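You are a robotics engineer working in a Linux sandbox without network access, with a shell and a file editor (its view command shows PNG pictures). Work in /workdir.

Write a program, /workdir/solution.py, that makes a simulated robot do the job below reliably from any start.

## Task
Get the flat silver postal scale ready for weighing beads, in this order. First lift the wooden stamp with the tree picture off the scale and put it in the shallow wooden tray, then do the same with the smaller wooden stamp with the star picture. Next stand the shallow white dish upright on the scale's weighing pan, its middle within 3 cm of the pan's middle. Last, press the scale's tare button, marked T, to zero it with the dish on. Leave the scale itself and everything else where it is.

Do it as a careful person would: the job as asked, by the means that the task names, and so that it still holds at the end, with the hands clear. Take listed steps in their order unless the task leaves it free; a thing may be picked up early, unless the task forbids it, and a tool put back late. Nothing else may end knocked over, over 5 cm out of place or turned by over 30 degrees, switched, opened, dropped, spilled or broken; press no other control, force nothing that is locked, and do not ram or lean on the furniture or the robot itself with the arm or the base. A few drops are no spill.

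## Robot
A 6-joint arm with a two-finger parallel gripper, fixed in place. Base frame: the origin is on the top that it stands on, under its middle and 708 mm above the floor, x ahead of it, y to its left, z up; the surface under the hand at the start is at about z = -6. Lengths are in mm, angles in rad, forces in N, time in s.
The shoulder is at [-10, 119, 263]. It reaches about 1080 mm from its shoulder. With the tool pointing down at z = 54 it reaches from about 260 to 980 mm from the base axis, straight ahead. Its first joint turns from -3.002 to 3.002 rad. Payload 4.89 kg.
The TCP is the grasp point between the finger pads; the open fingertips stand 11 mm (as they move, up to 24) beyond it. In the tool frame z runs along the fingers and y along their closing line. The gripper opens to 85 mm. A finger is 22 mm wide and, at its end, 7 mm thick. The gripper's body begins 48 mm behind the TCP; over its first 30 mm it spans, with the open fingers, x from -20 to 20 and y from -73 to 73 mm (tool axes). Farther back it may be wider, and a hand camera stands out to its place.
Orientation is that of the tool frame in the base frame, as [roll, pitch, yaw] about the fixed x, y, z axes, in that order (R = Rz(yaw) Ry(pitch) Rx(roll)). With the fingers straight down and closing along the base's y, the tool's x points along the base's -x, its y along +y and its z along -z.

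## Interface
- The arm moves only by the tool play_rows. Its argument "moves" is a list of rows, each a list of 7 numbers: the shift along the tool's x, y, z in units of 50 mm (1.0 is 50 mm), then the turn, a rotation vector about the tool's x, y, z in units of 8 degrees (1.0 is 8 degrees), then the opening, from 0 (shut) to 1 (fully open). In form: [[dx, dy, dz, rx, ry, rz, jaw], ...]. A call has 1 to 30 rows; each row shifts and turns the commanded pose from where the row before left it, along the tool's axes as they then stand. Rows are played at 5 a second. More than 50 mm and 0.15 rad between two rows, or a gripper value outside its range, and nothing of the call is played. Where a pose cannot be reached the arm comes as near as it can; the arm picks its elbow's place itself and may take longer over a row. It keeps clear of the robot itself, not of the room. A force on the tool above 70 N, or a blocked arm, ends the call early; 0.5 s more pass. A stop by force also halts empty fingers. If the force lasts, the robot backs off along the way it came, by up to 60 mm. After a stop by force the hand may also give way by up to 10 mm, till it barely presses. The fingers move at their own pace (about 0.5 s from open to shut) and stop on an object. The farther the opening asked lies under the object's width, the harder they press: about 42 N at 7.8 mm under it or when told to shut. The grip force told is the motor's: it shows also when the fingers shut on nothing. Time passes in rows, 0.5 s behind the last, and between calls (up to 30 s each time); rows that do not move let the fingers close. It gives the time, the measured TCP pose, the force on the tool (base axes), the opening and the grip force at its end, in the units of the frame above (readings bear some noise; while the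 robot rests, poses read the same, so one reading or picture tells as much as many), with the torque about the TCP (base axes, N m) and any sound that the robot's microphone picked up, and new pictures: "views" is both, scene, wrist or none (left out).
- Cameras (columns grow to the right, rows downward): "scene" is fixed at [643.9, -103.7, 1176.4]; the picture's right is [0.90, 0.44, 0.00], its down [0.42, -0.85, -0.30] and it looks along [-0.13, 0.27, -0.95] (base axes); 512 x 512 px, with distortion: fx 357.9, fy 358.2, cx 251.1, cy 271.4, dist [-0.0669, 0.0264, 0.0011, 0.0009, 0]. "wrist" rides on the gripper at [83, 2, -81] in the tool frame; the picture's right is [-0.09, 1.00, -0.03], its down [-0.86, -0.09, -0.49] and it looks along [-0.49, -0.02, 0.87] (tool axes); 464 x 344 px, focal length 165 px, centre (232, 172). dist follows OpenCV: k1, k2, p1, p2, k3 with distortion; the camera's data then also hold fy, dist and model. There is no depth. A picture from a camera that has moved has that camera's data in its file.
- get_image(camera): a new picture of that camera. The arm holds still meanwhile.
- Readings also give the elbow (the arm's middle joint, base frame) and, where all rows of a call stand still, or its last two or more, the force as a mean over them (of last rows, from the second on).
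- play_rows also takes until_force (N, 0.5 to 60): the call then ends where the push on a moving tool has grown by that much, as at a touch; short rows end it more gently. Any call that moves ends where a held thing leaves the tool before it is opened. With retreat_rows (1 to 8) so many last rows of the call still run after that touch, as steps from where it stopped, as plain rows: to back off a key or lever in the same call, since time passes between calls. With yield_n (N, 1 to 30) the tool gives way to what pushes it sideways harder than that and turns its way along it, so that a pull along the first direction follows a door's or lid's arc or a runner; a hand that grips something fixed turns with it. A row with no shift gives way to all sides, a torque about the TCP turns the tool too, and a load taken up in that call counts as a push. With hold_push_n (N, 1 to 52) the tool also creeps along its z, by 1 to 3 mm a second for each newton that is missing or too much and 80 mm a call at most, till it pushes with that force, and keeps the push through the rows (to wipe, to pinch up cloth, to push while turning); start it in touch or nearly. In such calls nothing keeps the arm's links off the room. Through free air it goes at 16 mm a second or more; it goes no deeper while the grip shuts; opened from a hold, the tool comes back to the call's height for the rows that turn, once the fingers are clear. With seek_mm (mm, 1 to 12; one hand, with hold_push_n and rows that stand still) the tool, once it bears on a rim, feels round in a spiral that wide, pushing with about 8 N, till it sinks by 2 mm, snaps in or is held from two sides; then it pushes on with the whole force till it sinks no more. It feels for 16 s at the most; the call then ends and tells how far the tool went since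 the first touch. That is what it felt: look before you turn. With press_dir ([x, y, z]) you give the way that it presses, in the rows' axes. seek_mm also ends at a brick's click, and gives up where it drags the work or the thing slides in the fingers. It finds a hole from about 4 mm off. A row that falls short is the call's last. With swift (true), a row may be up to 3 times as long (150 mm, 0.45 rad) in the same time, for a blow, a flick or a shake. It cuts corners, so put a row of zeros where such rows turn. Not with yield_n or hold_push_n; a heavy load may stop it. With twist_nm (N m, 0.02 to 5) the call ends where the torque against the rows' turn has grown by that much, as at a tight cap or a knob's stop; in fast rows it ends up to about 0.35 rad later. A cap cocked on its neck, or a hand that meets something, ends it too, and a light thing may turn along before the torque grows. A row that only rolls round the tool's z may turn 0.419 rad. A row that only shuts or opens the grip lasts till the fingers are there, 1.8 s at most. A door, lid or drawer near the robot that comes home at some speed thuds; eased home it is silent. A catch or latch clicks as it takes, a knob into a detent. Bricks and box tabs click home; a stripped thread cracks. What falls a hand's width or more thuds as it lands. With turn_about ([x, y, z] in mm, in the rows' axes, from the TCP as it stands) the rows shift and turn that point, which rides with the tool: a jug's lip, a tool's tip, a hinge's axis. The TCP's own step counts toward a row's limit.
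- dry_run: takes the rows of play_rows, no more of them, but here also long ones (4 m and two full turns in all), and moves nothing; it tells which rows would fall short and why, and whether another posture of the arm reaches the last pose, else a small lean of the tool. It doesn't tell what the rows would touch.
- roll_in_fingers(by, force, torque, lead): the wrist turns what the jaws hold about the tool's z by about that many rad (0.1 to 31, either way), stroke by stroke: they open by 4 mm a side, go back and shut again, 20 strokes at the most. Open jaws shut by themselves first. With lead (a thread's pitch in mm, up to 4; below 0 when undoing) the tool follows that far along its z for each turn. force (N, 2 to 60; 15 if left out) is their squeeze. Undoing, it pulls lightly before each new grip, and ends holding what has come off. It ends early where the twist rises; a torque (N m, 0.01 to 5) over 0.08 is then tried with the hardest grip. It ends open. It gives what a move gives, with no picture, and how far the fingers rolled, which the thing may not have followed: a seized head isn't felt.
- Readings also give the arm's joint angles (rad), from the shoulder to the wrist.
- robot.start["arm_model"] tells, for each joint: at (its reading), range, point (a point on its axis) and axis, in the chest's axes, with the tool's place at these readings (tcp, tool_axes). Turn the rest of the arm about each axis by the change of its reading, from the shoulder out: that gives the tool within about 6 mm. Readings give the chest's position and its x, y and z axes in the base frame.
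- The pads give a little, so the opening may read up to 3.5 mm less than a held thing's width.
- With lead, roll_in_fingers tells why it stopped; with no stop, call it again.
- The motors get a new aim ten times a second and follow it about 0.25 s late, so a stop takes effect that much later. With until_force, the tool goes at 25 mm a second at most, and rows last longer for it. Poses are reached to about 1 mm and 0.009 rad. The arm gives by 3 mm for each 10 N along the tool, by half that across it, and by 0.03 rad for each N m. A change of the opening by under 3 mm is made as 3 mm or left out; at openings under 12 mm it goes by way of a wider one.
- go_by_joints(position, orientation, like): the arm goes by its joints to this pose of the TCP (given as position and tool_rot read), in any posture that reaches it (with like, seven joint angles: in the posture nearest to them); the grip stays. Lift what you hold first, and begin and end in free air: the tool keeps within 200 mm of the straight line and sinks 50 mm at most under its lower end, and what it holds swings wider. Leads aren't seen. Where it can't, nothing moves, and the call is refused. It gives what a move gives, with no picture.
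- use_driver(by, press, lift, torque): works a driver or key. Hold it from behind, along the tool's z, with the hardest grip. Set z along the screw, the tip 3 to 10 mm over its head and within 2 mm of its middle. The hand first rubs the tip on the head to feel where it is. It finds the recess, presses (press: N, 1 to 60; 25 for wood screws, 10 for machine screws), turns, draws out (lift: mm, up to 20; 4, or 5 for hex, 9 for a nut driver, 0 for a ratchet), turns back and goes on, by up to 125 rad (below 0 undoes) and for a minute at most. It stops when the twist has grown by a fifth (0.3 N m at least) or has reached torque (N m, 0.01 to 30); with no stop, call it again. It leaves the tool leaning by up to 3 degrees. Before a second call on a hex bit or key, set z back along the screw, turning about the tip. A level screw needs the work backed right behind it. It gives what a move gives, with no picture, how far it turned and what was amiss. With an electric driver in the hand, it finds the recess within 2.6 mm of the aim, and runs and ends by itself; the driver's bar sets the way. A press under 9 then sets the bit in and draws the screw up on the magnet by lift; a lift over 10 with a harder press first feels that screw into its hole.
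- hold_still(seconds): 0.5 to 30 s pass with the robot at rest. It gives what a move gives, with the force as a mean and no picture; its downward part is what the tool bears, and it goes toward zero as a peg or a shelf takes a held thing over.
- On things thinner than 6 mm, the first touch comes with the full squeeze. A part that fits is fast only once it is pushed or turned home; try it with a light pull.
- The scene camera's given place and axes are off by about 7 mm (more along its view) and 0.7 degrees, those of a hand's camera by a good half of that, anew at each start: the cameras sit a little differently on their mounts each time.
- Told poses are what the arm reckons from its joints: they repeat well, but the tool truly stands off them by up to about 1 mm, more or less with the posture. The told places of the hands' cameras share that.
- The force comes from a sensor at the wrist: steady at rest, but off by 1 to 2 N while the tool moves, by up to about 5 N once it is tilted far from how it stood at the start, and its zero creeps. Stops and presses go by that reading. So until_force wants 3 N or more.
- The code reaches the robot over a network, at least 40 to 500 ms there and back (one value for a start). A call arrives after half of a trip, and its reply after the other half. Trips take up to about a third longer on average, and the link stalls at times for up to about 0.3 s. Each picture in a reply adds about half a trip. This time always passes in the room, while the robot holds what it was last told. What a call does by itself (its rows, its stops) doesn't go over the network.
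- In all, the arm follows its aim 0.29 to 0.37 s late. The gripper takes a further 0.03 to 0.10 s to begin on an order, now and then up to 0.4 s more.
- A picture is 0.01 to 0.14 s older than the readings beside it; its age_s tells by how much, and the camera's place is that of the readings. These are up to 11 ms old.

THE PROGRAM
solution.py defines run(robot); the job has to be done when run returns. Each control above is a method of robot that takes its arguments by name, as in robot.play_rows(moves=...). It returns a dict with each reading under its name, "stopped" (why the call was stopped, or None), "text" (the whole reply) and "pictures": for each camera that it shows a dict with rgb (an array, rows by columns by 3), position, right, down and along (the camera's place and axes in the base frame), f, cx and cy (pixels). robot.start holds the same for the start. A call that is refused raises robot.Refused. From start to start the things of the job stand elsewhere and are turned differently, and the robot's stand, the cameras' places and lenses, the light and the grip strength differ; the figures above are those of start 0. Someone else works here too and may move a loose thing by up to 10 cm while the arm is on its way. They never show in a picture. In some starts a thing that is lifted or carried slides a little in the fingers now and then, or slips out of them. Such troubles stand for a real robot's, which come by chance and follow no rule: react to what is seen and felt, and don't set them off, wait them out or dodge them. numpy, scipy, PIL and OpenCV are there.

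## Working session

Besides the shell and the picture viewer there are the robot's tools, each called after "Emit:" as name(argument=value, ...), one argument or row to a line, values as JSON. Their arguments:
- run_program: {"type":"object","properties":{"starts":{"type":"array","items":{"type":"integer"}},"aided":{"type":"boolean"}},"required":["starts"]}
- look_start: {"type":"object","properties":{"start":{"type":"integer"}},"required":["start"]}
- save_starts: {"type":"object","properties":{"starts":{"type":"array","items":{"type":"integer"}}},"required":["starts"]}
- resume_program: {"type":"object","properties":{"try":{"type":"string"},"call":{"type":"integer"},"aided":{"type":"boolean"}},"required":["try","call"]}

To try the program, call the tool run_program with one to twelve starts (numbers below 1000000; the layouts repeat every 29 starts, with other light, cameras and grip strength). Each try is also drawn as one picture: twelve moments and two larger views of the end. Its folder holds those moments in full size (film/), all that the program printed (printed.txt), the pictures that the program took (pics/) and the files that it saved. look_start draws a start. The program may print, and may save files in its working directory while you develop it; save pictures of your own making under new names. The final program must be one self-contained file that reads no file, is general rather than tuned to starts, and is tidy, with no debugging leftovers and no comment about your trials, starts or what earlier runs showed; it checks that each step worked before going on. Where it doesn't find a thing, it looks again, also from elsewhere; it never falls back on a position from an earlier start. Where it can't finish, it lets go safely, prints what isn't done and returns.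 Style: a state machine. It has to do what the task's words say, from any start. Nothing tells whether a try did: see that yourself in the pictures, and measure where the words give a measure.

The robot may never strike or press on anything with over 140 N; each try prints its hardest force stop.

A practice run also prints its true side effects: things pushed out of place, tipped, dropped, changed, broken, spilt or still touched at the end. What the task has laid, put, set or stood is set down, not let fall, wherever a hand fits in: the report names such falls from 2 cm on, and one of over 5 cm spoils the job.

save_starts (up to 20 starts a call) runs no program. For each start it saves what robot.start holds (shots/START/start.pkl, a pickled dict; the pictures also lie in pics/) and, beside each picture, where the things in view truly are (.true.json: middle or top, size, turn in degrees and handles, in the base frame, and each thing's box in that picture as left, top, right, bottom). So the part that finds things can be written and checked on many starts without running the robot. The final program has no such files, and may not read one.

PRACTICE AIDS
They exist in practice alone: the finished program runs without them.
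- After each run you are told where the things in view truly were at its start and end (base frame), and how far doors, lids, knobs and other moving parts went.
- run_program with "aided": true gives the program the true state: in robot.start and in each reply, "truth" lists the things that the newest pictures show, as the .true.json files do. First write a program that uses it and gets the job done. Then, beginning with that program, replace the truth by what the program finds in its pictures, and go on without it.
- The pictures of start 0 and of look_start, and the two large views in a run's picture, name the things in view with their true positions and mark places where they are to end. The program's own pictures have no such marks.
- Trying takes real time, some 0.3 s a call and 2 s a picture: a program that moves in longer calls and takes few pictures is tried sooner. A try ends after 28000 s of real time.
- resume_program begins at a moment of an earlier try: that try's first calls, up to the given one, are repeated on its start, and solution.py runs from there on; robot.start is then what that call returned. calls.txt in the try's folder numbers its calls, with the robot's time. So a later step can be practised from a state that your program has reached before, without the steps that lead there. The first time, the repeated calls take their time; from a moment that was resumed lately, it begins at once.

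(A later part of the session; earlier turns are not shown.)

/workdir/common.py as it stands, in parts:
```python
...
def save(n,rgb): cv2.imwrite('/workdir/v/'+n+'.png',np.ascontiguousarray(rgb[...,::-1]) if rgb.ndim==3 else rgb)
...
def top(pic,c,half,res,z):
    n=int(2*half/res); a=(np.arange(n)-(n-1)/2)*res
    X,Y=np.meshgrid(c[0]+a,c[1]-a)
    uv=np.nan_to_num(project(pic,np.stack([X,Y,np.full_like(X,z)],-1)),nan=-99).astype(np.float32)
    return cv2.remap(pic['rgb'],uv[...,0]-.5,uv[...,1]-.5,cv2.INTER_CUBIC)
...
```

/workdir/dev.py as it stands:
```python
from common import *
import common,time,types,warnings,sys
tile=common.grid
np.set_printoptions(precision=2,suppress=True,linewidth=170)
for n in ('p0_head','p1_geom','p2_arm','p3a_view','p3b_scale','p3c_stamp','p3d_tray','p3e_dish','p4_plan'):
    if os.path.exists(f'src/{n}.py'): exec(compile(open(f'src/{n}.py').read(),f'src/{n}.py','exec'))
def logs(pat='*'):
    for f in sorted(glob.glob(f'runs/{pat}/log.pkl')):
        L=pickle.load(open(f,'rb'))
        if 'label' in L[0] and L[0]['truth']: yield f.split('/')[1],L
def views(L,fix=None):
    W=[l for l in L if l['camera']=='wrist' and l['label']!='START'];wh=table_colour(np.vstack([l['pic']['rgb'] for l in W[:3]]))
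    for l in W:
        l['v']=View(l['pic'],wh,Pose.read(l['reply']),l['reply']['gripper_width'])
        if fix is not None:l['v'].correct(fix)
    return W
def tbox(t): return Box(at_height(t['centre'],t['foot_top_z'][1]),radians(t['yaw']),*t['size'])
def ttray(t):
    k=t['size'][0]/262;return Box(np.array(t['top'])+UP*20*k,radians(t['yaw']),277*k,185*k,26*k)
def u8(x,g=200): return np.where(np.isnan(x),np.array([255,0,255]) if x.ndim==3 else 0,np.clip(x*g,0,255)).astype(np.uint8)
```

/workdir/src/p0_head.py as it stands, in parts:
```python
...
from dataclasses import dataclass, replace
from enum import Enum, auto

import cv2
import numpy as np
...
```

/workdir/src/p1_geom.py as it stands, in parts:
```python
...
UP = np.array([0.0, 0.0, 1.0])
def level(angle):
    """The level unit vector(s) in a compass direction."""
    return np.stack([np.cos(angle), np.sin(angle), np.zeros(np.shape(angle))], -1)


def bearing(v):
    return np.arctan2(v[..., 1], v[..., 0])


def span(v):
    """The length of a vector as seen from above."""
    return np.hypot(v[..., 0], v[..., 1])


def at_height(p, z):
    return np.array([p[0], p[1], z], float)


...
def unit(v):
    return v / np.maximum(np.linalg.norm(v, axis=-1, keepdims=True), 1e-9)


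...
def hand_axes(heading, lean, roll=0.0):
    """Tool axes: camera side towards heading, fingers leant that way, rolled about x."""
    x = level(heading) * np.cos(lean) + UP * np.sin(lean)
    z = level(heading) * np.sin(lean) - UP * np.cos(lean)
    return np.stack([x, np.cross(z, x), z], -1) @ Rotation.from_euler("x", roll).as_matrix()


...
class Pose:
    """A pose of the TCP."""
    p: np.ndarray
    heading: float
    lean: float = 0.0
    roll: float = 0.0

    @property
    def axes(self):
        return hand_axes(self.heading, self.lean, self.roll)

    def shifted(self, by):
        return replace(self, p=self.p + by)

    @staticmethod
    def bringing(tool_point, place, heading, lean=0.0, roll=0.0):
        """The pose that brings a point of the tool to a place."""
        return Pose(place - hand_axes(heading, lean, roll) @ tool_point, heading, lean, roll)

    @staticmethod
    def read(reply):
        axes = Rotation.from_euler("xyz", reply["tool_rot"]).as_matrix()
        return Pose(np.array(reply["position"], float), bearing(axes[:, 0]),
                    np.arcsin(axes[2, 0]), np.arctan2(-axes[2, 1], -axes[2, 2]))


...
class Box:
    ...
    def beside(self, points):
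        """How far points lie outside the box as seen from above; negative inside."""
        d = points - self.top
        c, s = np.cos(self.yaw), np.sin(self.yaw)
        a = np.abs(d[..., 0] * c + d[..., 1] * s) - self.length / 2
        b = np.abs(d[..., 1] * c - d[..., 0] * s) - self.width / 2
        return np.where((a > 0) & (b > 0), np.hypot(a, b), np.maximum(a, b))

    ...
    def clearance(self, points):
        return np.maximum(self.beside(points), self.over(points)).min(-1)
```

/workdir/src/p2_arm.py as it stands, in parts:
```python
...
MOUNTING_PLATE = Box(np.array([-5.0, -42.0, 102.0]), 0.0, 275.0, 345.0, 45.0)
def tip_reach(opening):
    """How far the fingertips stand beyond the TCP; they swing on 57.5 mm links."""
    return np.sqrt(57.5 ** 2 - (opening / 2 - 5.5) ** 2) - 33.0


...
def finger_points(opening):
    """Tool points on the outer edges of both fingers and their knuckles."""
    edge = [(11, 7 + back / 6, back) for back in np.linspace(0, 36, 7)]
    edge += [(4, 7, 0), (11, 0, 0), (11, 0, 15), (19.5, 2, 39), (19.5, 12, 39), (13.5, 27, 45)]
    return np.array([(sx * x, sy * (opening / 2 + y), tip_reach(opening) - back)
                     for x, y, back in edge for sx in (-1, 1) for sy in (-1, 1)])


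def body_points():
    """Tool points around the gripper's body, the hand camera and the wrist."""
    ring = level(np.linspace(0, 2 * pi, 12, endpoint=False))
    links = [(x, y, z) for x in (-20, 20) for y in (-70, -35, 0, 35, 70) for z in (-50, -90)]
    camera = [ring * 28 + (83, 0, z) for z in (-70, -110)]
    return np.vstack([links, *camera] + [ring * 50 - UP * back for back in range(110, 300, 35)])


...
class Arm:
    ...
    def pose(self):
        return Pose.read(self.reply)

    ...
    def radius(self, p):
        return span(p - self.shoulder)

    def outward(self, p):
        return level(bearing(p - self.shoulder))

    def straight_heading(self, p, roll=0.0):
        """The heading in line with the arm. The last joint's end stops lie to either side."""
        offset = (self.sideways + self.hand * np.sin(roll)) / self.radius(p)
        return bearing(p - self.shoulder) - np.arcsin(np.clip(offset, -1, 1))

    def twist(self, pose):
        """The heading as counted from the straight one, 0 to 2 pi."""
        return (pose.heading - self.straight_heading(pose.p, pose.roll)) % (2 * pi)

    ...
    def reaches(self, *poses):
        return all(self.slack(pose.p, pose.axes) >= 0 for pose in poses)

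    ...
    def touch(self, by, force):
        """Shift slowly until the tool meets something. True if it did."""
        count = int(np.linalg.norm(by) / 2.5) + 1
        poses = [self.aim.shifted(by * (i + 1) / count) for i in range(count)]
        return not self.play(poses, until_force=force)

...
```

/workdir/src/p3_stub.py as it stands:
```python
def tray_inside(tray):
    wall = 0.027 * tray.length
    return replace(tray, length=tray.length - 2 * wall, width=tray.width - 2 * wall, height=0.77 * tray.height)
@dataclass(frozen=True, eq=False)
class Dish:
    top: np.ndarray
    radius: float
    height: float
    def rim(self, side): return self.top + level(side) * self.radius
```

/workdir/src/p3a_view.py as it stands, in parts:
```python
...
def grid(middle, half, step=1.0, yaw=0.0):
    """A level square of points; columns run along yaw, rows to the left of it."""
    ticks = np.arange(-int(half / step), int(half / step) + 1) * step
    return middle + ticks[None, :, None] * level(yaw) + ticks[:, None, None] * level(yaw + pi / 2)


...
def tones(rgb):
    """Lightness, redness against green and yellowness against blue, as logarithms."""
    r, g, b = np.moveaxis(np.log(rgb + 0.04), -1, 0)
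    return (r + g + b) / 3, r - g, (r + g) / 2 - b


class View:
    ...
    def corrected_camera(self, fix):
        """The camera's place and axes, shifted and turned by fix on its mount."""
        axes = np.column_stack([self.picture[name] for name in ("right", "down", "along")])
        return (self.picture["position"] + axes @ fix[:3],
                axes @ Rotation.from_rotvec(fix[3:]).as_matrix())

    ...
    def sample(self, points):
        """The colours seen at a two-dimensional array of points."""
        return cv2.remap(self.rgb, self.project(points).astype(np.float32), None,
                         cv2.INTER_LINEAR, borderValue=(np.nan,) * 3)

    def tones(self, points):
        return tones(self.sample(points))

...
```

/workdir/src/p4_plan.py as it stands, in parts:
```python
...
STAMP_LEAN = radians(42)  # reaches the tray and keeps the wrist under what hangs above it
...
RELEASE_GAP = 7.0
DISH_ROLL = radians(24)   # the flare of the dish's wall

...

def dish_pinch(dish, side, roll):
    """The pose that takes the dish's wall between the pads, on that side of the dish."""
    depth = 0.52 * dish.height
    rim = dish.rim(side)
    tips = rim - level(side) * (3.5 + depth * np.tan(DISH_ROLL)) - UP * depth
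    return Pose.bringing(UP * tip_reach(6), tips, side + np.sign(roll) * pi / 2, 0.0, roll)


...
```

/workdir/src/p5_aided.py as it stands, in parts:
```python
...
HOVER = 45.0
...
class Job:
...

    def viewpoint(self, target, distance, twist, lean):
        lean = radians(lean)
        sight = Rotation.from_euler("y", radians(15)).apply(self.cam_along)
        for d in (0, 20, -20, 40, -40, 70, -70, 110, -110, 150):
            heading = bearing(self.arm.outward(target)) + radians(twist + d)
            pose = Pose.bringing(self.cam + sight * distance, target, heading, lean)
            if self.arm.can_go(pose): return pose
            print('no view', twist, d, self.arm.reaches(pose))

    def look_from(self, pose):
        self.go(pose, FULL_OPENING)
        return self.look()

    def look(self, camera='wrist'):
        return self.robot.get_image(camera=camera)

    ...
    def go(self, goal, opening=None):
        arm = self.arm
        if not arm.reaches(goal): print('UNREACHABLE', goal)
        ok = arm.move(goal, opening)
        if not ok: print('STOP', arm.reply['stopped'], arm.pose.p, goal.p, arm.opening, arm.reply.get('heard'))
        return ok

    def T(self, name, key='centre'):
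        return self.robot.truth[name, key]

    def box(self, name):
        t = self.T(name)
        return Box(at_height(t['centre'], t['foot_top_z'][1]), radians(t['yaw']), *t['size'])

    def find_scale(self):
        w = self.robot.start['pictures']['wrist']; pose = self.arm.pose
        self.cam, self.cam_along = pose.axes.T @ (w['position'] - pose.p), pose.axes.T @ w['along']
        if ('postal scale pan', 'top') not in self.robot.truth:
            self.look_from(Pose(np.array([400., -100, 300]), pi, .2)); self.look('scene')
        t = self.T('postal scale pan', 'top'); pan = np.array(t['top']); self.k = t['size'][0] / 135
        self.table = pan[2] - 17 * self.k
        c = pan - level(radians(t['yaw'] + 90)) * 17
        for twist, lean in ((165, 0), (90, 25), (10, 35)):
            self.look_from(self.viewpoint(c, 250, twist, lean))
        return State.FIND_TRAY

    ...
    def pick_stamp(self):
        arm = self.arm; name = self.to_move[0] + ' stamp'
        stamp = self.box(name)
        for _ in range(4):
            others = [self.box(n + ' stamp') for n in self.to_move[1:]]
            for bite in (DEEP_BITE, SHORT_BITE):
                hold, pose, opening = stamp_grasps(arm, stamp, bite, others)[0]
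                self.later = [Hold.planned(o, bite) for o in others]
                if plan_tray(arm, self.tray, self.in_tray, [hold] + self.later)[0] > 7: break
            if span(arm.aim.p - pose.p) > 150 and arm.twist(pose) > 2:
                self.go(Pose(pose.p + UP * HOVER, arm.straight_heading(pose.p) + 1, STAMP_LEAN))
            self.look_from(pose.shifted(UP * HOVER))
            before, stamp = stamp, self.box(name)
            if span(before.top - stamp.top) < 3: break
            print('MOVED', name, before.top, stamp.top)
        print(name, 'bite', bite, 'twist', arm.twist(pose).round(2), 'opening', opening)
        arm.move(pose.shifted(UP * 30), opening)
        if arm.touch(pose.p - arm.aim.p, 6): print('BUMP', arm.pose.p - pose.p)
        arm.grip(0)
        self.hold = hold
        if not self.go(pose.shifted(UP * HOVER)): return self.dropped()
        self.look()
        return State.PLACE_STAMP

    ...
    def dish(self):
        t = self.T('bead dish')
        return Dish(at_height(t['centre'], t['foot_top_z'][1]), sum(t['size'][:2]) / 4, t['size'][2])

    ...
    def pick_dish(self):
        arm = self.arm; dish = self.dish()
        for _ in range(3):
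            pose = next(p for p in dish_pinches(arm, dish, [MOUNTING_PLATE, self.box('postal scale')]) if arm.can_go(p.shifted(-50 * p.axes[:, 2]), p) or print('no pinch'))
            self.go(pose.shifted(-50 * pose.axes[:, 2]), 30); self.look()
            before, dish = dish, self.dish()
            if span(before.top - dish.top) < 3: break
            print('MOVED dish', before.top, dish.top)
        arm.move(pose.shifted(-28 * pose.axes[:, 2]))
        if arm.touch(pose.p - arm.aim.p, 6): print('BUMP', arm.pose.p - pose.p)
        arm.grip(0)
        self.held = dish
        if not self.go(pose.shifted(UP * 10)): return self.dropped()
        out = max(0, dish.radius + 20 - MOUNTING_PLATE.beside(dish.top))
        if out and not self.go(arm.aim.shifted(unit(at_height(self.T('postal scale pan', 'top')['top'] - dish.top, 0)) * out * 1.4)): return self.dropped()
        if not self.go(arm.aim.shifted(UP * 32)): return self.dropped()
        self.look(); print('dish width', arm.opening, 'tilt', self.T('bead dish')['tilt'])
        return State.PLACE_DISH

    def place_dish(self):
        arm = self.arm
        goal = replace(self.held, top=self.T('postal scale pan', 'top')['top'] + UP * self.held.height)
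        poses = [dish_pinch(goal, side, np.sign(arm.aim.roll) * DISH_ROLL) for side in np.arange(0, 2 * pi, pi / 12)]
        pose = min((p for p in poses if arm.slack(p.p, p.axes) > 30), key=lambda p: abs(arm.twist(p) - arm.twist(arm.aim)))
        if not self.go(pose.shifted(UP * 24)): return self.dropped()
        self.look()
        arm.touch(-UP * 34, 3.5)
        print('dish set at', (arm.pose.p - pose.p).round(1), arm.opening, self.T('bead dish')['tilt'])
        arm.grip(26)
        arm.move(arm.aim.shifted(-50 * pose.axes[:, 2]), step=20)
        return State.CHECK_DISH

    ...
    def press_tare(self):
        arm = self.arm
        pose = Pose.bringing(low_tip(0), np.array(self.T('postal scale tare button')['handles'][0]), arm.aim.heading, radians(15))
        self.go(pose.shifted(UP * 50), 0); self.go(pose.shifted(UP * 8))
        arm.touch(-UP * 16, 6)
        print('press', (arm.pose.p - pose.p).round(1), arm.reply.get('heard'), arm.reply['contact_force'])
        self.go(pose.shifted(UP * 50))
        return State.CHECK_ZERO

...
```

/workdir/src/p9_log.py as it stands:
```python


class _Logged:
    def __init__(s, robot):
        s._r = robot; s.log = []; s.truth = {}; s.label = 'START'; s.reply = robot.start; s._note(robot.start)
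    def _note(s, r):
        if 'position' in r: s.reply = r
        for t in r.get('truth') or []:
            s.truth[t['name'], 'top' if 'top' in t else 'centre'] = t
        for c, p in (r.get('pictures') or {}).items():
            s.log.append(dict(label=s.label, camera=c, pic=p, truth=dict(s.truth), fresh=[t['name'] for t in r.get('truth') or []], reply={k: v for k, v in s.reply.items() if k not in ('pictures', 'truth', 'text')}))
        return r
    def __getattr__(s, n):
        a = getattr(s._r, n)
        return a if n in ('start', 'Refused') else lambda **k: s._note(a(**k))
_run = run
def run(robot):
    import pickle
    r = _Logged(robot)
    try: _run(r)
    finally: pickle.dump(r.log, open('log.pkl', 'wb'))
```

View /workdir/v/a.png

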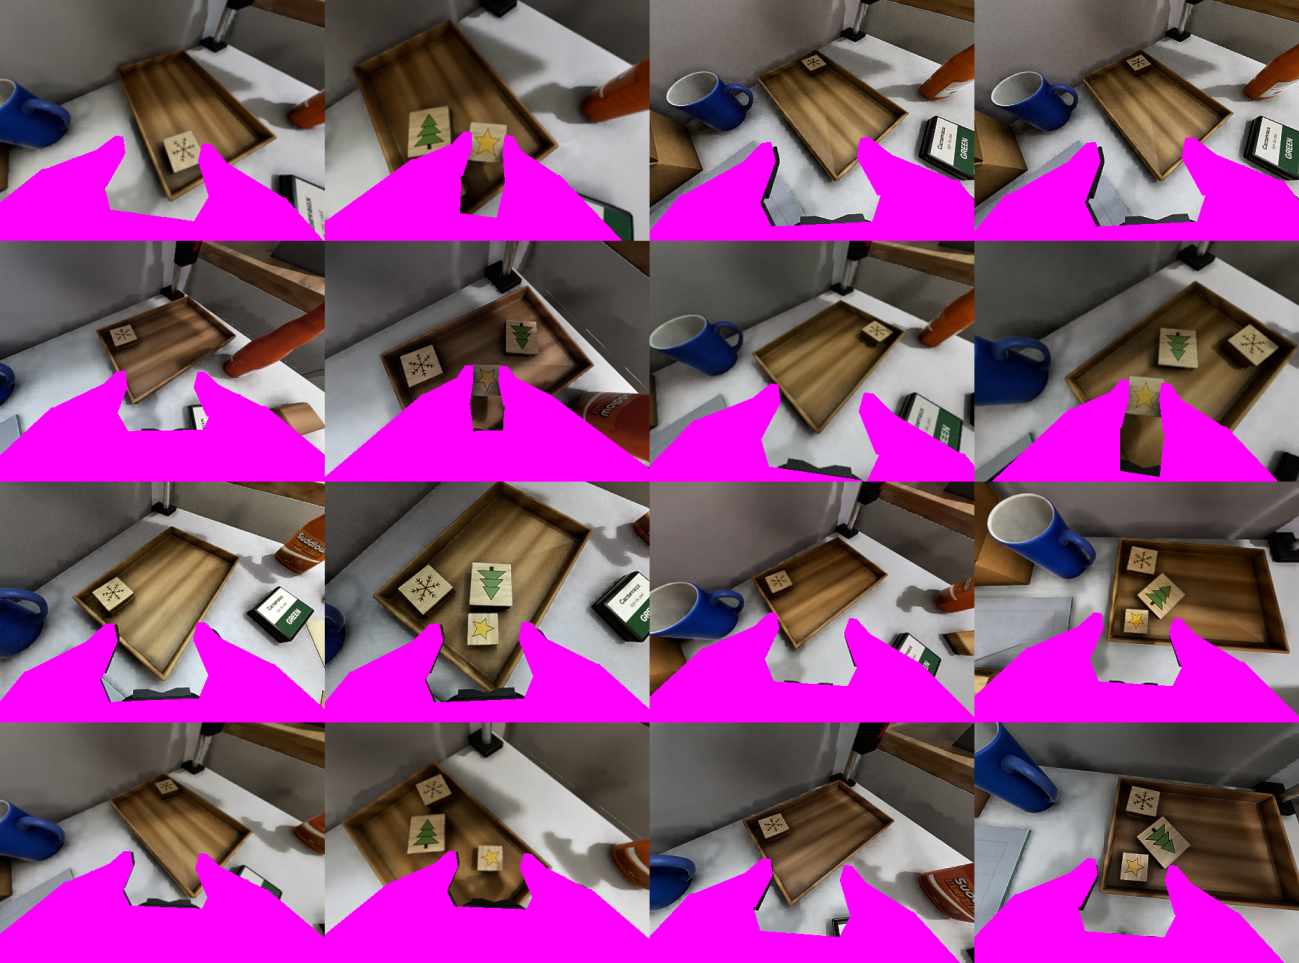

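```bash
cd /workdir; cat >> src/p3a_view.py <<'E'
def peak_offset(before, peak, after):
    """Where the top of a parabola through three neighbouring values lies."""
    return np.clip(0.5 * (before - after) / np.minimum(before - 2 * peak + after, -1e-9), -1, 1)


def matched_marks(a, b, middle):
    """Marks that two views share, as the points of a level plane where each view shows them."""
    step, patch, reach = 1.25, 8, 22
    points = grid(middle, 320, step)
    first, second = (view.tones(points)[0].astype(np.float32) for view in (a, b))
    shared = ndimage.minimum_filter(np.isfinite(first + second), 2 * patch + 9)
    shared &= ndimage.minimum_filter(np.ones_like(shared), 2 * (patch + reach) + 1, mode="constant")
    first, second = (np.nan_to_num(np.exp(light)) for light in (first, second))
    first, second = (cv2.GaussianBlur(x, (0, 0), 0.8) - cv2.GaussianBlur(x, (0, 0), 3)
                     for x in (first, second))
    corners = cv2.goodFeaturesToTrack(first, 120, 0.03, 6, mask=shared.astype(np.uint8), blockSize=9)
    marks = []
    for col, row in [] if corners is None else corners[:, 0].astype(int):
        def around(image, half):
            return image[row - half:row + half + 1, col - half:col + half + 1]
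        fit = cv2.matchTemplate(around(second, patch + reach), around(first, patch),
                                cv2.TM_CCOEFF_NORMED)
        i, j = np.unravel_index(fit.argmax(), fit.shape)
        if fit[i, j] > 0.85 and 0 < min(i, j) and max(i, j) < 2 * reach:
            shift = (j - reach + peak_offset(*fit[i, j - 1:j + 2]),
                     i - reach + peak_offset(*fit[i - 1:i + 2, j]), 0)
            marks.append((points[row, col], points[row, col] + step * np.array(shift)))
    return np.reshape(marks, (-1, 2, 3))


def mount_correction(views, middle):
    """How the hand camera truly sits, from views of one place with the hand turned differently."""
    pairs = [(a, b, matched_marks(a, b, middle)) for a in views for b in views if a is not b]
    doubt = np.array([3, 3, 4, 0.006, 0.006, 0.006])

    def misses(fix):
        gaps = []
        for a, b, marks in pairs:
            (pa, axes_a), (pb, axes_b) = a.corrected_camera(fix), b.corrected_camera(fix)
            ray_a = (marks[:, 0] - a.position) @ a.axes @ axes_a.T
            ray_b = (marks[:, 1] - b.position) @ b.axes @ axes_b.T
            gaps.append(unit(np.cross(ray_a, ray_b)) @ (pa - pb))
        return np.concatenate([*gaps, 0.5 * fix / doubt])

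    fix = np.zeros(6)
    for tolerance in (3.0, 1.0, 0.5):
        fix = least_squares(misses, fix, x_scale=doubt, loss="cauchy", f_scale=tolerance).x
    return fix


E
cat > t_cal.py <<'E'
from dev import *
ims=[]
for n,L in logs():
    W=views(L);T=W[-1]['truth'];p=T['postal scale pan','top'];pan=np.array(p['top']);k=p['size'][0]/135;y=radians(p['yaw'])
    t0=time.time();V=[l['v'] for l in W[:3]];fix=mount_correction(V,pan+UP*5)
    print(n,fix[:3],fix[3:]*57.3,[len(matched_marks(V[i],V[i-1],pan)) for i in range(3)],round(time.time()-t0,1))
    W=views(L,fix);b=np.array(T['postal scale tare button','centre']['handles'][0])
    ims.append(np.vstack([u8(l['v'].sample(grid(b-UP-level(y)*35*k,60*k+.01,k*.6,y)))[::-1][60:140] for l in W[:3]+W[-1:]]+[u8(l['v'].sample(grid(tbox(W[2]['truth']['tree stamp','centre']).top,50.01,.5,tbox(W[2]['truth']['tree stamp','centre']).yaw)))[::-1][20:180] for l in W[:3]]))
    ims[-1][40:320:80,158]=(255,0,0);ims[-1][400::160,100]=(255,0,0)
save('a',np.hstack(ims))
E
python3 t_cal.py
```

```text
008_start18 [ 0.55 -2.24  0.85] [-0.16  0.09 -0.03] [32, 25, 11] 0.4
008_start21 [-0.89 -0.78  2.05] [-0.56 -0.02 -0.21] [17, 21, 12] 0.3
008_start3 [ -1.4  -60.92 247.28] [51.58 -0.05  0.03] [39, 23, 15] 0.3
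009_start20 [  2.55 -63.37 237.73] [-0.08  0.    0.02] [30, 24, 44] 0.4
009_start21 [-0.86 -0.04  1.44] [-0.46 -0.02 -0.2 ] [19, 20, 10] 0.3
009_start22 [  0.8  -64.51 241.29] [-0.01  0.18  0.04] [26, 35, 22] 0.3
009_start23 [  4.85 -60.63 225.7 ] [-0.37 -0.01  0.03] [44, 23, 17] 0.4
009_start4 [  1.94 -65.1  240.8 ] [-0.  0. -0.] [33, 28, 20] 0.3
009_start7 [  6.96 -65.   244.57] [ 0.  0. -0.] [37, 25, 25] 0.3
```

View /workdir/v/a.png

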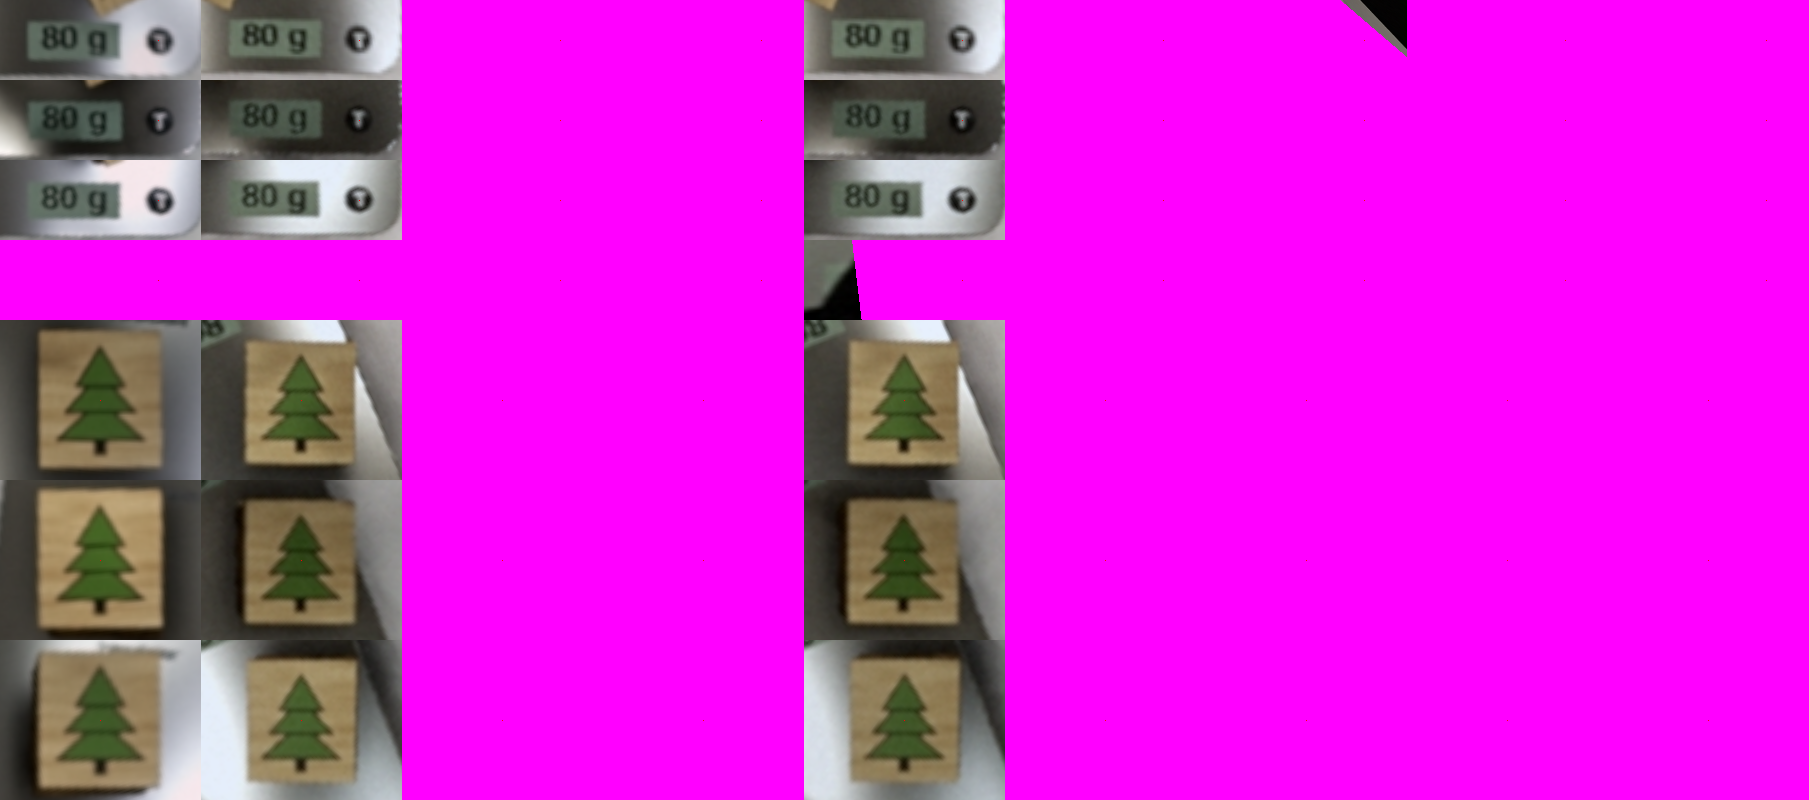

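```bash
cd /workdir; python3 - <<'E'
s=open('src/p3a_view.py').read()
s=s[:s.index('def mount_correction')]+'''def robust_fit(misses, start, expected, doubt, tolerance):
    """Least squares that discounts misses beyond tolerance and stays near what is expected."""
    def residuals(x):
        m = misses(x) / tolerance
        return np.concatenate([np.sign(m) * np.sqrt(np.log1p(m * m)), (x - expected) / doubt])

    doubt = np.asarray(doubt, float)
    return least_squares(residuals, start, x_scale=doubt, max_nfev=40).x


def mount_correction(views, middle):
    """How the hand camera truly sits, from views of one place with the hand turned differently."""
    pairs = [(a, b, matched_marks(a, b, middle)) for a in views for b in views if a is not b]

    def angles_between_rays(fix):
        angles = []
        for a, b, marks in pairs:
            (pa, axes_a), (pb, axes_b) = a.corrected_camera(fix), b.corrected_camera(fix)
            ray_a = unit(marks[:, 0] - a.position) @ a.axes @ axes_a.T
            ray_b = unit(marks[:, 1] - b.position) @ b.axes @ axes_b.T
            base = unit(pa - pb)
            spread = np.linalg.norm(np.cross([ray_a, ray_b], base), axis=(0, 2))
            angles.append(np.cross(ray_a, ray_b) @ base / spread)
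        return np.concatenate(angles)

    fix = np.zeros(6)
    for tolerance in (0.01, 0.003, 0.0015):
        fix = robust_fit(angles_between_rays, fix, 0, (2, 2, 3, 0.004, 0.004, 0.004), tolerance)
    return fix


'''
open('src/p3a_view.py','w').write(s)

s=open('src/p1_geom.py').read()
s=s.replace('''    @staticmethod
    def read(reply):
        axes = Rotation.from_euler("xyz", reply["tool_rot"]).as_matrix()
        return Pose(np.array(reply["position"], float), bearing(axes[:, 0]),
                    np.arcsin(axes[2, 0]), np.arctan2(-axes[2, 1], -axes[2, 2]))
''','''    @staticmethod
    def of(p, axes):
        return Pose(np.array(p, float), bearing(axes[:, 0]), np.arcsin(axes[2, 0]),
                    np.arctan2(-axes[2, 1], -axes[2, 2]))
''').replace('''    @staticmethod
    def bringing''','''    def backed(self, by):
        """Drawn back along the fingers."""
        return self.shifted(-by * self.axes[:, 2])

    def swung(self, about, angle):
        """Turned about the upright through a point."""
        p = about + Rotation.from_euler("z", angle).apply(self.p - about)
        return replace(self, p=p, heading=self.heading + angle)

    @staticmethod
    def bringing''')
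open('src/p1_geom.py','w').write(s)
s=open('src/p2_arm.py').read()
s=s.replace("        return Pose.read(self.reply)","""        axes = Rotation.from_euler("xyz", self.reply["tool_rot"]).as_matrix()
        return Pose.of(self.reply["position"], axes)""")
open('src/p2_arm.py','w').write(s)
s=open('dev.py').read()
s=s.replace("Pose.read(l['reply'])","Pose.of(l['reply']['position'],Rotation.from_euler('xyz',l['reply']['tool_rot']).as_matrix())")
open('dev.py','w').write(s)

s=open('src/p4_plan.py').read()
s=s[:s.index('def dish_pinch(')]+'''def dish_pinch(dish, side, facing, slant):
    """The pose with the dish's wall between the pads, on that side of the dish.

    The camera faces along the rim one way or the other (facing is 1 or -1), and the
    fingers are slanted along the wall.
    """
    depth = 0.5 * dish.height - 4 * abs(slant)
    tips = level(side) * (dish.radius - 3.5 - depth * np.tan(DISH_FLARE)) - UP * depth
    axes = (dish.axes @ hand_axes(side + facing * pi / 2, 0.0, facing * DISH_FLARE)
            @ Rotation.from_euler("y", slant).as_matrix())
    return Pose.of(dish.top + dish.axes @ tips, axes).backed(tip_reach(6))


def dish_pinches(arm, dish, obstacles):
    """Poses to take the dish by its wall, best first."""
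    hand = np.vstack([finger_points(DISH_OPENING), body_points()])
    ways = []
    for side, facing, slant in product(np.arange(0, 2 * pi, pi / 12), (1, -1), (0.25, 0.5, -0.25)):
        pose = dish_pinch(dish, side, facing, slant)
        if arm.reaches(pose, pose.backed(50)):
            points = pose.p + hand @ pose.axes.T
            room = min([12.0] + [box.clearance(points) for box in obstacles])
            from_plate = np.hypot(np.maximum(MOUNTING_PLATE.beside(points), 0),
                                  np.maximum(points[:, 2] - MOUNTING_PLATE.top[2], 0)).min()
            ways.append((3 * room + min(from_plate, 70) - 20 * abs(slant - 0.25)
                         - abs(arm.radius(pose.backed(arm.hand).p) - 520) / 15
                         - 3 * abs(arm.twist(pose) - pi) + dish.rim(side)[2] - dish.top[2], pose))
    return [pose for _, pose in sorted(ways, key=lambda way: -way[0])]


'''
s=s.replace("DISH_ROLL = radians(24)   # the flare of the dish's wall","DISH_FLARE = radians(24)\nDISH_OPENING = 30.0")
open('src/p4_plan.py','w').write(s)
s=open('src/p0_head.py').read().replace("from enum import Enum, auto\n","from enum import Enum, auto\nfrom itertools import product\n");open('src/p0_head.py','w').write(s)
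s=open('src/p3_stub.py').read()+"    axes = np.eye(3)\n";open('src/p3_stub.py','w').write(s)
s=open('src/p5_aided.py').read()
s=s.replace("""        for twist, lean in ((165, 0), (90, 25), (10, 35)):
            self.look_from(self.viewpoint(c, 250, twist, lean))
""","""        for d, twist, lean, side in ((320, 15, 25, 0), (200, 165, 5, 0), (210, 90, 35, 70), (200, 15, 10, -70)):
            self.look_from(self.viewpoint(c, d, twist, lean, side))
""")
s=s.replace("twist, lean):\n        lean","twist, lean, side=0):\n        lean").replace("self.cam + sight * distance,","self.cam + sight * distance + (0, side, 0),")
s=s.replace("            print('no view', twist, d, self.arm.reaches(pose))\n","")
s=s.replace("""        if ('postal scale pan', 'top') not in self.robot.truth:
            self.look_from(Pose(np.array([400., -100, 300]), pi, .2)); self.look('scene')
""","""        self.robot.label = 'SURVEY'
        c = np.array(self.T('wooden stamp tray', 'top')['top'])
        p = at_height(self.arm.shoulder + self.arm.outward(c) * 490, 240)
        self.look_from(Pose(p, self.arm.straight_heading(p) + .3, radians(50))); self.look('scene')
        self.robot.label = 'FIND_SCALE'
""")
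s=s.replace("""        poses = [dish_pinch(goal, side, np.sign(arm.aim.roll) * DISH_ROLL) for side in np.arange(0, 2 * pi, pi / 12)]""","""        poses = [self.pinch.swung(self.held.top, side).shifted(goal.top - self.held.top) for side in np.arange(0, 2 * pi, pi / 12)]""").replace("self.held = dish","self.held = dish; self.pinch = pose")
s=s.replace("arm.aim.heading, radians(15))","arm.aim.heading, radians(10))").replace("arm.touch(-UP * 16, 6)","arm.touch(-UP * 13, 10)")
s=s.replace("""            if span(arm.aim.p - pose.p) > 150 and arm.twist(pose) > 2:
                self.go(Pose(pose.p + UP * HOVER, arm.straight_heading(pose.p) + 1, STAMP_LEAN))
""","")
open('src/p5_aided.py','w').write(s)
E
cd src; cat p0_head.py p1_geom.py p2_arm.py p3_stub.py p4_plan.py p5_aided.py p9_log.py > ../solution.py
```

```text
(no output)
```

Emit:
run_program(
  starts=[50,49,1,8,13,15],
  aided=true,
)

```text
start 50: the program ran to its end; ended at 149 s after 95 calls; force stops 0; side effects: none; picture: runs/011_start50/film.png
truly, at the start (base frame, mm): tree stamp middle [476.0, -406.0, 20.0], turned 98.0 degrees; wooden stamp tray top [1066.0, -136.0, -3.0], turned 140.0 degrees; star stamp middle [559.0, -473.0, 20.0], turned -129.0 degrees; bead dish middle [154.0, -195.0, 6.0], turned 96.0 degrees; postal scale pan top [529.0, -426.0, 9.0], turned -60.0 degrees; postal scale tare button middle [468.0, -523.0, 10.0], slid to -0.0 (shut 0.0, open 2.0); postal scale middle [514.0, -435.0, 0.0], turned -60.0 degrees; white wrapping paper middle [435.0, 39.0, 11.0]; large cellophane bag middle [463.0, 32.0, 10.0]; paper gift bag middle [446.0, 46.0, 4.0]; joy stamp middle [650.0, -85.0, 8.0], turned -105.0 degrees
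truly, at the end (base frame, mm): tree stamp middle [1095.0, -132.0, 8.0], turned 93.0 degrees; wooden stamp tray top [1066.0, -136.0, -3.0], turned 140.0 degrees; star stamp middle [992.0, -102.0, 8.0], turned -88.0 degrees; bead dish middle [533.0, -429.0, 24.0], turned 145.0 degrees; postal scale pan top [529.0, -426.0, 9.0], turned -60.0 degrees; postal scale tare button middle [468.0, -523.0, 10.0], slid to -0.0 (shut 0.0, open 2.0); postal scale middle [514.0, -435.0, 0.0], turned -60.0 degrees; brown chipboard tag middle [726.0, -271.0, -8.0], turned -52.0 degrees; cream chipboard tag middle [807.0, -355.0, -8.0], turned -31.0 degrees; ink mixing tile middle [836.0, -505.0, -6.0], turned 2.0 degrees; red ink pad lid middle [797.0, -188.0, 5.0], turned -45.0 degrees; red ink pad middle [797.0, -188.0, -1.0], turned -45.0 degrees; felt wiping block middle [953.0, -395.0, 4.0], turned -32.0 degrees; joy stamp middle [650.0, -85.0, 8.0], turned -105.0 degrees; green ink pad lid middle [916.0, -277.0, 5.0], turned -34.0 degrees; green ink pad middle [916.0, -277.0, -1.0], turned -34.0 degrees
truly, parts that move: postal scale tare button slides from 0 (shut) to 2 (open) mm: -0 at the start, -0 to -0 on the way, -0 at the end; video light switch turns from -12 (shut) to 12 (open) degrees: 12 at the start, 12 to 12 on the way, 12 at the end; mailing box right flap turns from 0 (shut) to 106 (open) degrees: 106 at the start, 106 to 106 on the way, 106 at the end
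tree stamp bite 17.0 twist 1.06 opening 71.0
in hand [ 0.1 -0.4 -2.7] 3
in hand [ 0.5 -0.4 -2.3] 3
room 20.0 set at [0.9 0.2 3.1] 55.2
star stamp bite 17.0 twist 0.28 opening 53.0
in hand [ -0.2  -0.4 -10.8] 5
room 20.0 set at [-0.  -0.4  2.8] 36.7
dish width 6.4 tilt 7
dish set at [ 1.8 -1.1 -2.1] 6.4 7
dish off [ 4. -3. 30.] 0
press [ 0.2  0.4 -0.7] None [0.1, 0.6, 2.6]

start 49: the program ran to its end; ended at 164 s after 94 calls; force stops 0; side effects: none; picture: runs/011_start49/film.png
truly, at the start (base frame, mm): tree stamp middle [430.0, -13.0, 21.0], turned 143.0 degrees; wooden stamp tray top [836.0, 625.0, -2.0], turned -9.0 degrees; star stamp middle [552.0, 8.0, 21.0], turned 94.0 degrees; bead dish middle [207.0, 117.0, 7.0], turned 5.0 degrees; postal scale pan top [494.0, 34.0, 10.0], turned -12.0 degrees; postal scale tare button middle [525.0, -75.0, 11.0], slid to -0.0 (shut 0.0, open 2.0); postal scale middle [491.0, 17.0, 1.0], turned -12.0 degrees; brown chipboard tag middle [568.0, 260.0, -7.0], turned -34.0 degrees; joy stamp middle [401.0, 382.0, 9.0], turned -66.0 degrees; red ink pad lid middle [579.0, 410.0, 6.0], turned -10.0 degrees; red ink pad middle [579.0, 410.0, 0.0], turned -10.0 degrees; cream chipboard tag middle [727.0, 304.0, -7.0], turned -13.0 degrees; humbug stamp middle [360.0, 414.0, 7.0], turned -116.0 degrees; gingerbread stamp middle [378.0, 495.0, 33.0], turned -104.0 degrees; ink mixing tile middle [856.0, 171.0, -4.0], turned 39.0 degrees; holly stamp middle [367.0, 487.0, 10.0], turned -64.0 degrees
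truly, at the end (base frame, mm): tree stamp middle [906.0, 623.0, 9.0], turned 136.0 degrees; wooden stamp tray top [836.0, 625.0, -2.0], turned -9.0 degrees; star stamp middle [803.0, 611.0, 9.0], turned 138.0 degrees; bead dish middle [494.0, 31.0, 25.0], turned 35.0 degrees; postal scale pan top [494.0, 34.0, 10.0], turned -12.0 degrees; postal scale tare button middle [525.0, -75.0, 11.0], slid to -0.0 (shut 0.0, open 2.0); postal scale middle [491.0, 17.0, 1.0], turned -12.0 degrees; brown chipboard tag middle [568.0, 260.0, -7.0], turned -34.0 degrees; ink mixing tile middle [856.0, 171.0, -4.0], turned 39.0 degrees; cream chipboard tag middle [727.0, 304.0, -7.0], turned -13.0 degrees; joy stamp middle [401.0, 382.0, 9.0], turned -66.0 degrees; red ink pad lid middle [579.0, 410.0, 6.0], turned -10.0 degrees; red ink pad middle [579.0, 410.0, 0.0], turned -10.0 degrees
truly, parts that move: postal scale tare button slides from 0 (shut) to 2 (open) mm: -0 at the start, -0 to 1.9 on the way, -0 at the end; small spray bottle trigger turns from 0 (shut) to 20 (open) degrees: -0 at the start, -0 to -0 on the way, -0 at the end; video light switch turns from -12 (shut) to 12 (open) degrees: 12 at the start, 12 to 12 on the way, 12 at the end
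tree stamp bite 17.0 twist 1.39 opening 71.0
room 20.0 set at [ 0.8  0.5 -0.1] 54.8
star stamp bite 17.0 twist 0.34 opening 53.0
room 20.0 set at [0.7 0.3 0. ] 36.5
dish width 5.2 tilt 3
dish set at [-1.   0.9 -1.4] 4.8 4
dish off [ 0. -3. 30.] 0
press [ 0.  -0.1 -2.9] click [-2.1, 1.2, 7.7]

start 1: the program ran to its end; ended at 191 s after 97 calls; force stops 0; side effects: none; picture: runs/011_start1/film.png
truly, at the start (base frame, mm): tree stamp middle [449.0, -450.0, 27.0], turned 40.0 degrees; wooden stamp tray top [1108.0, -139.0, 2.0], turned -58.0 degrees; star stamp middle [537.0, -470.0, 27.0], turned 86.0 degrees; bead dish middle [188.0, -250.0, 12.0], turned -54.0 degrees; postal scale pan top [513.0, -442.0, 15.0], turned -39.0 degrees; postal scale tare button middle [491.0, -561.0, 16.0], slid to -0.0 (shut 0.0, open 2.0); joy stamp middle [680.0, -101.0, 14.0], turned -107.0 degrees; humbug stamp middle [670.0, -46.0, 12.0], turned -157.0 degrees; large cellophane bag middle [487.0, 31.0, 16.0]; gingerbread stamp middle [740.0, 6.0, 39.0], turned -145.0 degrees; white wrapping paper middle [457.0, 39.0, 18.0]; paper gift bag middle [470.0, 46.0, 10.0]; holly stamp middle [726.0, 7.0, 15.0], turned -105.0 degrees; glass craft board middle [598.0, 106.0, -1.0], turned -45.0 degrees; small cellophane bag middle [779.0, 4.0, 13.0]; bauble stamp middle [801.0, 25.0, 15.0], turned -53.0 degrees
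truly, at the end (base frame, mm): tree stamp middle [1107.0, -153.0, 14.0], turned 91.0 degrees; wooden stamp tray top [1108.0, -139.0, 2.0], turned -58.0 degrees; bead dish middle [511.0, -443.0, 31.0], turned -10.0 degrees; postal scale pan top [513.0, -442.0, 15.0], turned -39.0 degrees; postal scale tare button middle [491.0, -561.0, 16.0], slid to -0.0 (shut 0.0, open 2.0); postal scale middle [502.0, -457.0, 5.0], turned -39.0 degrees; brown chipboard tag middle [721.0, -324.0, -3.0], turned 8.0 degrees; cream chipboard tag middle [813.0, -392.0, -3.0], turned -108.0 degrees; red ink pad lid middle [804.0, -240.0, 11.0], turned -44.0 degrees; ink mixing tile middle [909.0, -634.0, 0.0], turned -78.0 degrees; joy stamp middle [680.0, -101.0, 14.0], turned -107.0 degrees
truly, parts that move: postal scale tare button slides from 0 (shut) to 2 (open) mm: -0 at the start, -0 to 2.1 on the way, -0 at the end; mailing box right flap turns from 0 (shut) to 106 (open) degrees: 106 at the start, 106 to 106 on the way, 106 at the end; video light switch turns from -12 (shut) to 12 (open) degrees: 12 at the start, 12 to 12 on the way, 12 at the end
tree stamp bite 17.0 twist 0.22 opening 75.0
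room 20.0 set at [-0.1 -1.3  1.1] 58.4
MOVED star stamp [ 537. -470.   39.] [ 482. -408.   39.]
star stamp bite 17.0 twist 0.92 opening 55.0
room 20.0 set at [ 0.4 -0.5  0.2] 39.2
dish width 4.8 tilt 5
dish set at [ 0.1  0.7 -2.5] 4.8 5
dish off [-2. -1. 32.] 0
press [-0.2  0.8 -2.8] click [-1.6, 1.9, 4.7]

start 8: the program ran to its end; ended at 148 s after 96 calls; force stops 0; side effects: none; picture: runs/011_start8/film.png
truly, at the start (base frame, mm): tree stamp middle [324.0, -377.0, 29.0], turned -126.0 degrees; wooden stamp tray top [1024.0, -158.0, 4.0], turned -136.0 degrees; star stamp middle [390.0, -452.0, 29.0], turned 29.0 degrees; bead dish middle [183.0, -309.0, 14.0], turned 1.0 degrees; postal scale pan top [364.0, -419.0, 16.0], turned -61.0 degrees; postal scale tare button middle [297.0, -522.0, 17.0], slid to -0.0 (shut 0.0, open 2.0); postal scale middle [347.0, -428.0, 7.0], turned -61.0 degrees; brown chipboard tag middle [638.0, -297.0, -2.0], turned -38.0 degrees; joy stamp middle [569.0, -77.0, 16.0], turned -113.0 degrees; cream chipboard tag middle [677.0, -415.0, -2.0], turned -17.0 degrees
truly, at the end (base frame, mm): tree stamp middle [997.0, -215.0, 16.0], turned -93.0 degrees; wooden stamp tray top [1024.0, -158.0, 4.0], turned -136.0 degrees; star stamp middle [1052.0, -126.0, 16.0], turned 2.0 degrees; bead dish middle [362.0, -420.0, 33.0], turned 33.0 degrees; postal scale pan top [364.0, -419.0, 16.0], turned -61.0 degrees; postal scale tare button middle [297.0, -522.0, 17.0], slid to -0.0 (shut 0.0, open 2.0); postal scale middle [347.0, -428.0, 7.0], turned -61.0 degrees; cream chipboard tag middle [677.0, -415.0, -2.0], turned -17.0 degrees; brown chipboard tag middle [638.0, -297.0, -2.0], turned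 -38.0 degrees; ink mixing tile middle [740.0, -584.0, 1.0], turned -32.0 degrees
truly, parts that move: postal scale tare button slides from 0 (shut) to 2 (open) mm: -0 at the start, -0 to 2.1 on the way, -0 at the end; mailing box right flap turns from 0 (shut) to 106 (open) degrees: 106 at the start, 106 to 106 on the way, 106 at the end; video light switch turns from -12 (shut) to 12 (open) degrees: 12 at the start, 12 to 12 on the way, 12 at the end
MOVED tree stamp [ 324. -377.   41.] [ 299. -448.   41.]
tree stamp bite 17.0 twist 0.75 opening 75.0
room 20.0 set at [ 0.5 -1.7  0.1] 59.3
star stamp bite 17.0 twist 1.71 opening 56.0
room 20.0 set at [ 0.1 -0.1 -0.6] 39.8
dish width 5.9 tilt 4
dish set at [ 0.2  0.9 -2.2] 5.9 4
dish off [-2. -1. 33.] 0
press [ 0.3  0.5 -2.8] click [-2.2, 1.8, 6.1]

start 13: the program ran to its end; ended at 156 s after 95 calls; force stops 0; side effects: none; picture: runs/011_start13/film.png
truly, at the start (base frame, mm): tree stamp middle [476.0, -428.0, 29.0], turned -158.0 degrees; wooden stamp tray top [1087.0, -247.0, 4.0], turned -33.0 degrees; star stamp middle [422.0, -501.0, 29.0], turned -127.0 degrees; bead dish middle [300.0, -396.0, 14.0], turned 135.0 degrees; postal scale pan top [463.0, -491.0, 16.0], turned -34.0 degrees
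truly, at the end (base frame, mm): tree stamp middle [1079.0, -259.0, 16.0], turned 175.0 degrees; wooden stamp tray top [1087.0, -247.0, 4.0], turned -33.0 degrees; bead dish middle [465.0, -492.0, 33.0], turned 148.0 degrees; postal scale pan top [463.0, -492.0, 16.0], turned -34.0 degrees; postal scale tare button middle [450.0, -614.0, 17.0], slid to -0.0 (shut 0.0, open 2.0); postal scale middle [453.0, -507.0, 7.0], turned -34.0 degrees; brown chipboard tag middle [703.0, -406.0, -2.0], turned 3.0 degrees; ink mixing tile middle [801.0, -709.0, 1.0], turned -71.0 degrees; cream chipboard tag middle [843.0, -488.0, -2.0], turned -78.0 degrees; felt wiping block middle [887.0, -582.0, 11.0], turned -59.0 degrees
truly, parts that move: postal scale tare button slides from 0 (shut) to 2 (open) mm: -0 at the start, -0 to 2.1 on the way, -0 at the end; mailing box right flap turns from 0 (shut) to 106 (open) degrees: 106 at the start, 106 to 106 on the way, 106 at the end
tree stamp bite 17.0 twist 1.44 opening 83.0
room 20.0 set at [ 0.2  1.3 -0.8] 66.9
star stamp bite 17.0 twist 0.53 opening 56.0
room 20.0 set at [ 0.4 -0.4  0.3] 39.7
dish width 5.1 tilt 3
dish set at [ 0.1 -1.4 -0.2] 5.1 3
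dish off [ 2.  0. 33.] 0
press [-0.   0.3 -2.4] click [-0.5, 1.8, 7.2]

start 15: the program ran to its end; ended at 159 s after 108 calls; force stops 0; side effects: none; picture: runs/011_start15/film.png
truly, at the start (base frame, mm): tree stamp middle [448.0, 32.0, 31.0], turned 14.0 degrees; wooden stamp tray top [799.0, 808.0, 6.0], turned -77.0 degrees; star stamp middle [532.0, 116.0, 31.0], turned 175.0 degrees; bead dish middle [341.0, 18.0, 16.0], turned -95.0 degrees; postal scale pan top [498.0, 89.0, 19.0], turned 8.0 degrees; postal scale tare button middle [571.0, -13.0, 20.0], slid to -0.0 (shut 0.0, open 2.0); postal scale middle [500.0, 70.0, 9.0], turned 8.0 degrees; brown chipboard tag middle [557.0, 351.0, 0.0], turned 30.0 degrees; ink mixing tile middle [845.0, 240.0, 3.0], turned 25.0 degrees; cream chipboard tag middle [715.0, 401.0, 0.0], turned 20.0 degrees; felt wiping block middle [826.0, 392.0, 13.0], turned 48.0 degrees; red ink pad lid middle [545.0, 507.0, 15.0], turned -3.0 degrees; red ink pad middle [545.0, 507.0, 8.0], turned -3.0 degrees
truly, at the end (base frame, mm): tree stamp middle [774.0, 789.0, 19.0], turned -31.0 degrees; wooden stamp tray top [799.0, 808.0, 6.0], turned -77.0 degrees; star stamp middle [783.0, 706.0, 19.0], turned 167.0 degrees; bead dish middle [499.0, 88.0, 35.0], turned -64.0 degrees; postal scale pan top [498.0, 89.0, 19.0], turned 8.0 degrees; postal scale tare button middle [571.0, -13.0, 20.0], slid to -0.0 (shut 0.0, open 2.0); postal scale middle [500.0, 70.0, 9.0], turned 8.0 degrees; brown chipboard tag middle [557.0, 351.0, 0.0], turned 30.0 degrees; ink mixing tile middle [845.0, 240.0, 3.0], turned 25.0 degrees; cream chipboard tag middle [715.0, 401.0, 0.0], turned 20.0 degrees
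truly, parts that move: postal scale tare button slides from 0 (shut) to 2 (open) mm: -0 at the start, -0 to 2.1 on the way, -0 at the end; video light switch turns from -12 (shut) to 12 (open) degrees: 12 at the start, 12 to 12 on the way, 12 at the end; mailing box right flap turns from 0 (shut) to 106 (open) degrees: 106 at the start, 106 to 106 on the way, 106 at the end
tree stamp bite 17.0 twist 2.13 opening 77.0
UNREACHABLE Pose(p=array([453.17524325,  11.24323303,  88.81728205]), heading=np.float64(0.681013155146651), lean=np.float64(0.7330382858376184), roll=0.0)
STOP None [594.4 597.   93.1] [603.2378145  594.04400749  91.35555556] 60.9 None
DROPPED {'name': 'tree stamp', 'centre': [611.0, 598.0, 12.0], 'size': [61.0, 68.0, 25.0], 'yaw': -6.0, 'tilt': 0, 'foot_top_z': [-1.0, 25.0]}
tree stamp bite 17.0 twist 0.83 opening 77.0
in hand [-0.7  0.3 -1. ] 3
in hand [-0.9  0.3 -0.7] 2
room 13.3 set at [0.5 0.4 3. ] 60.9
star stamp bite 17.0 twist 1.54 opening 57.0
room 16.7 set at [ 0.3  0.8 -0.1] 40.2
dish width 6.6 tilt 4
dish set at [-0.7  1.3 -2.6] 6.6 4
dish off [ 1. -1. 33.] 0
press [ 1.7  0.7 -2.5] click [-2.2, 0.4, 8.3]
```

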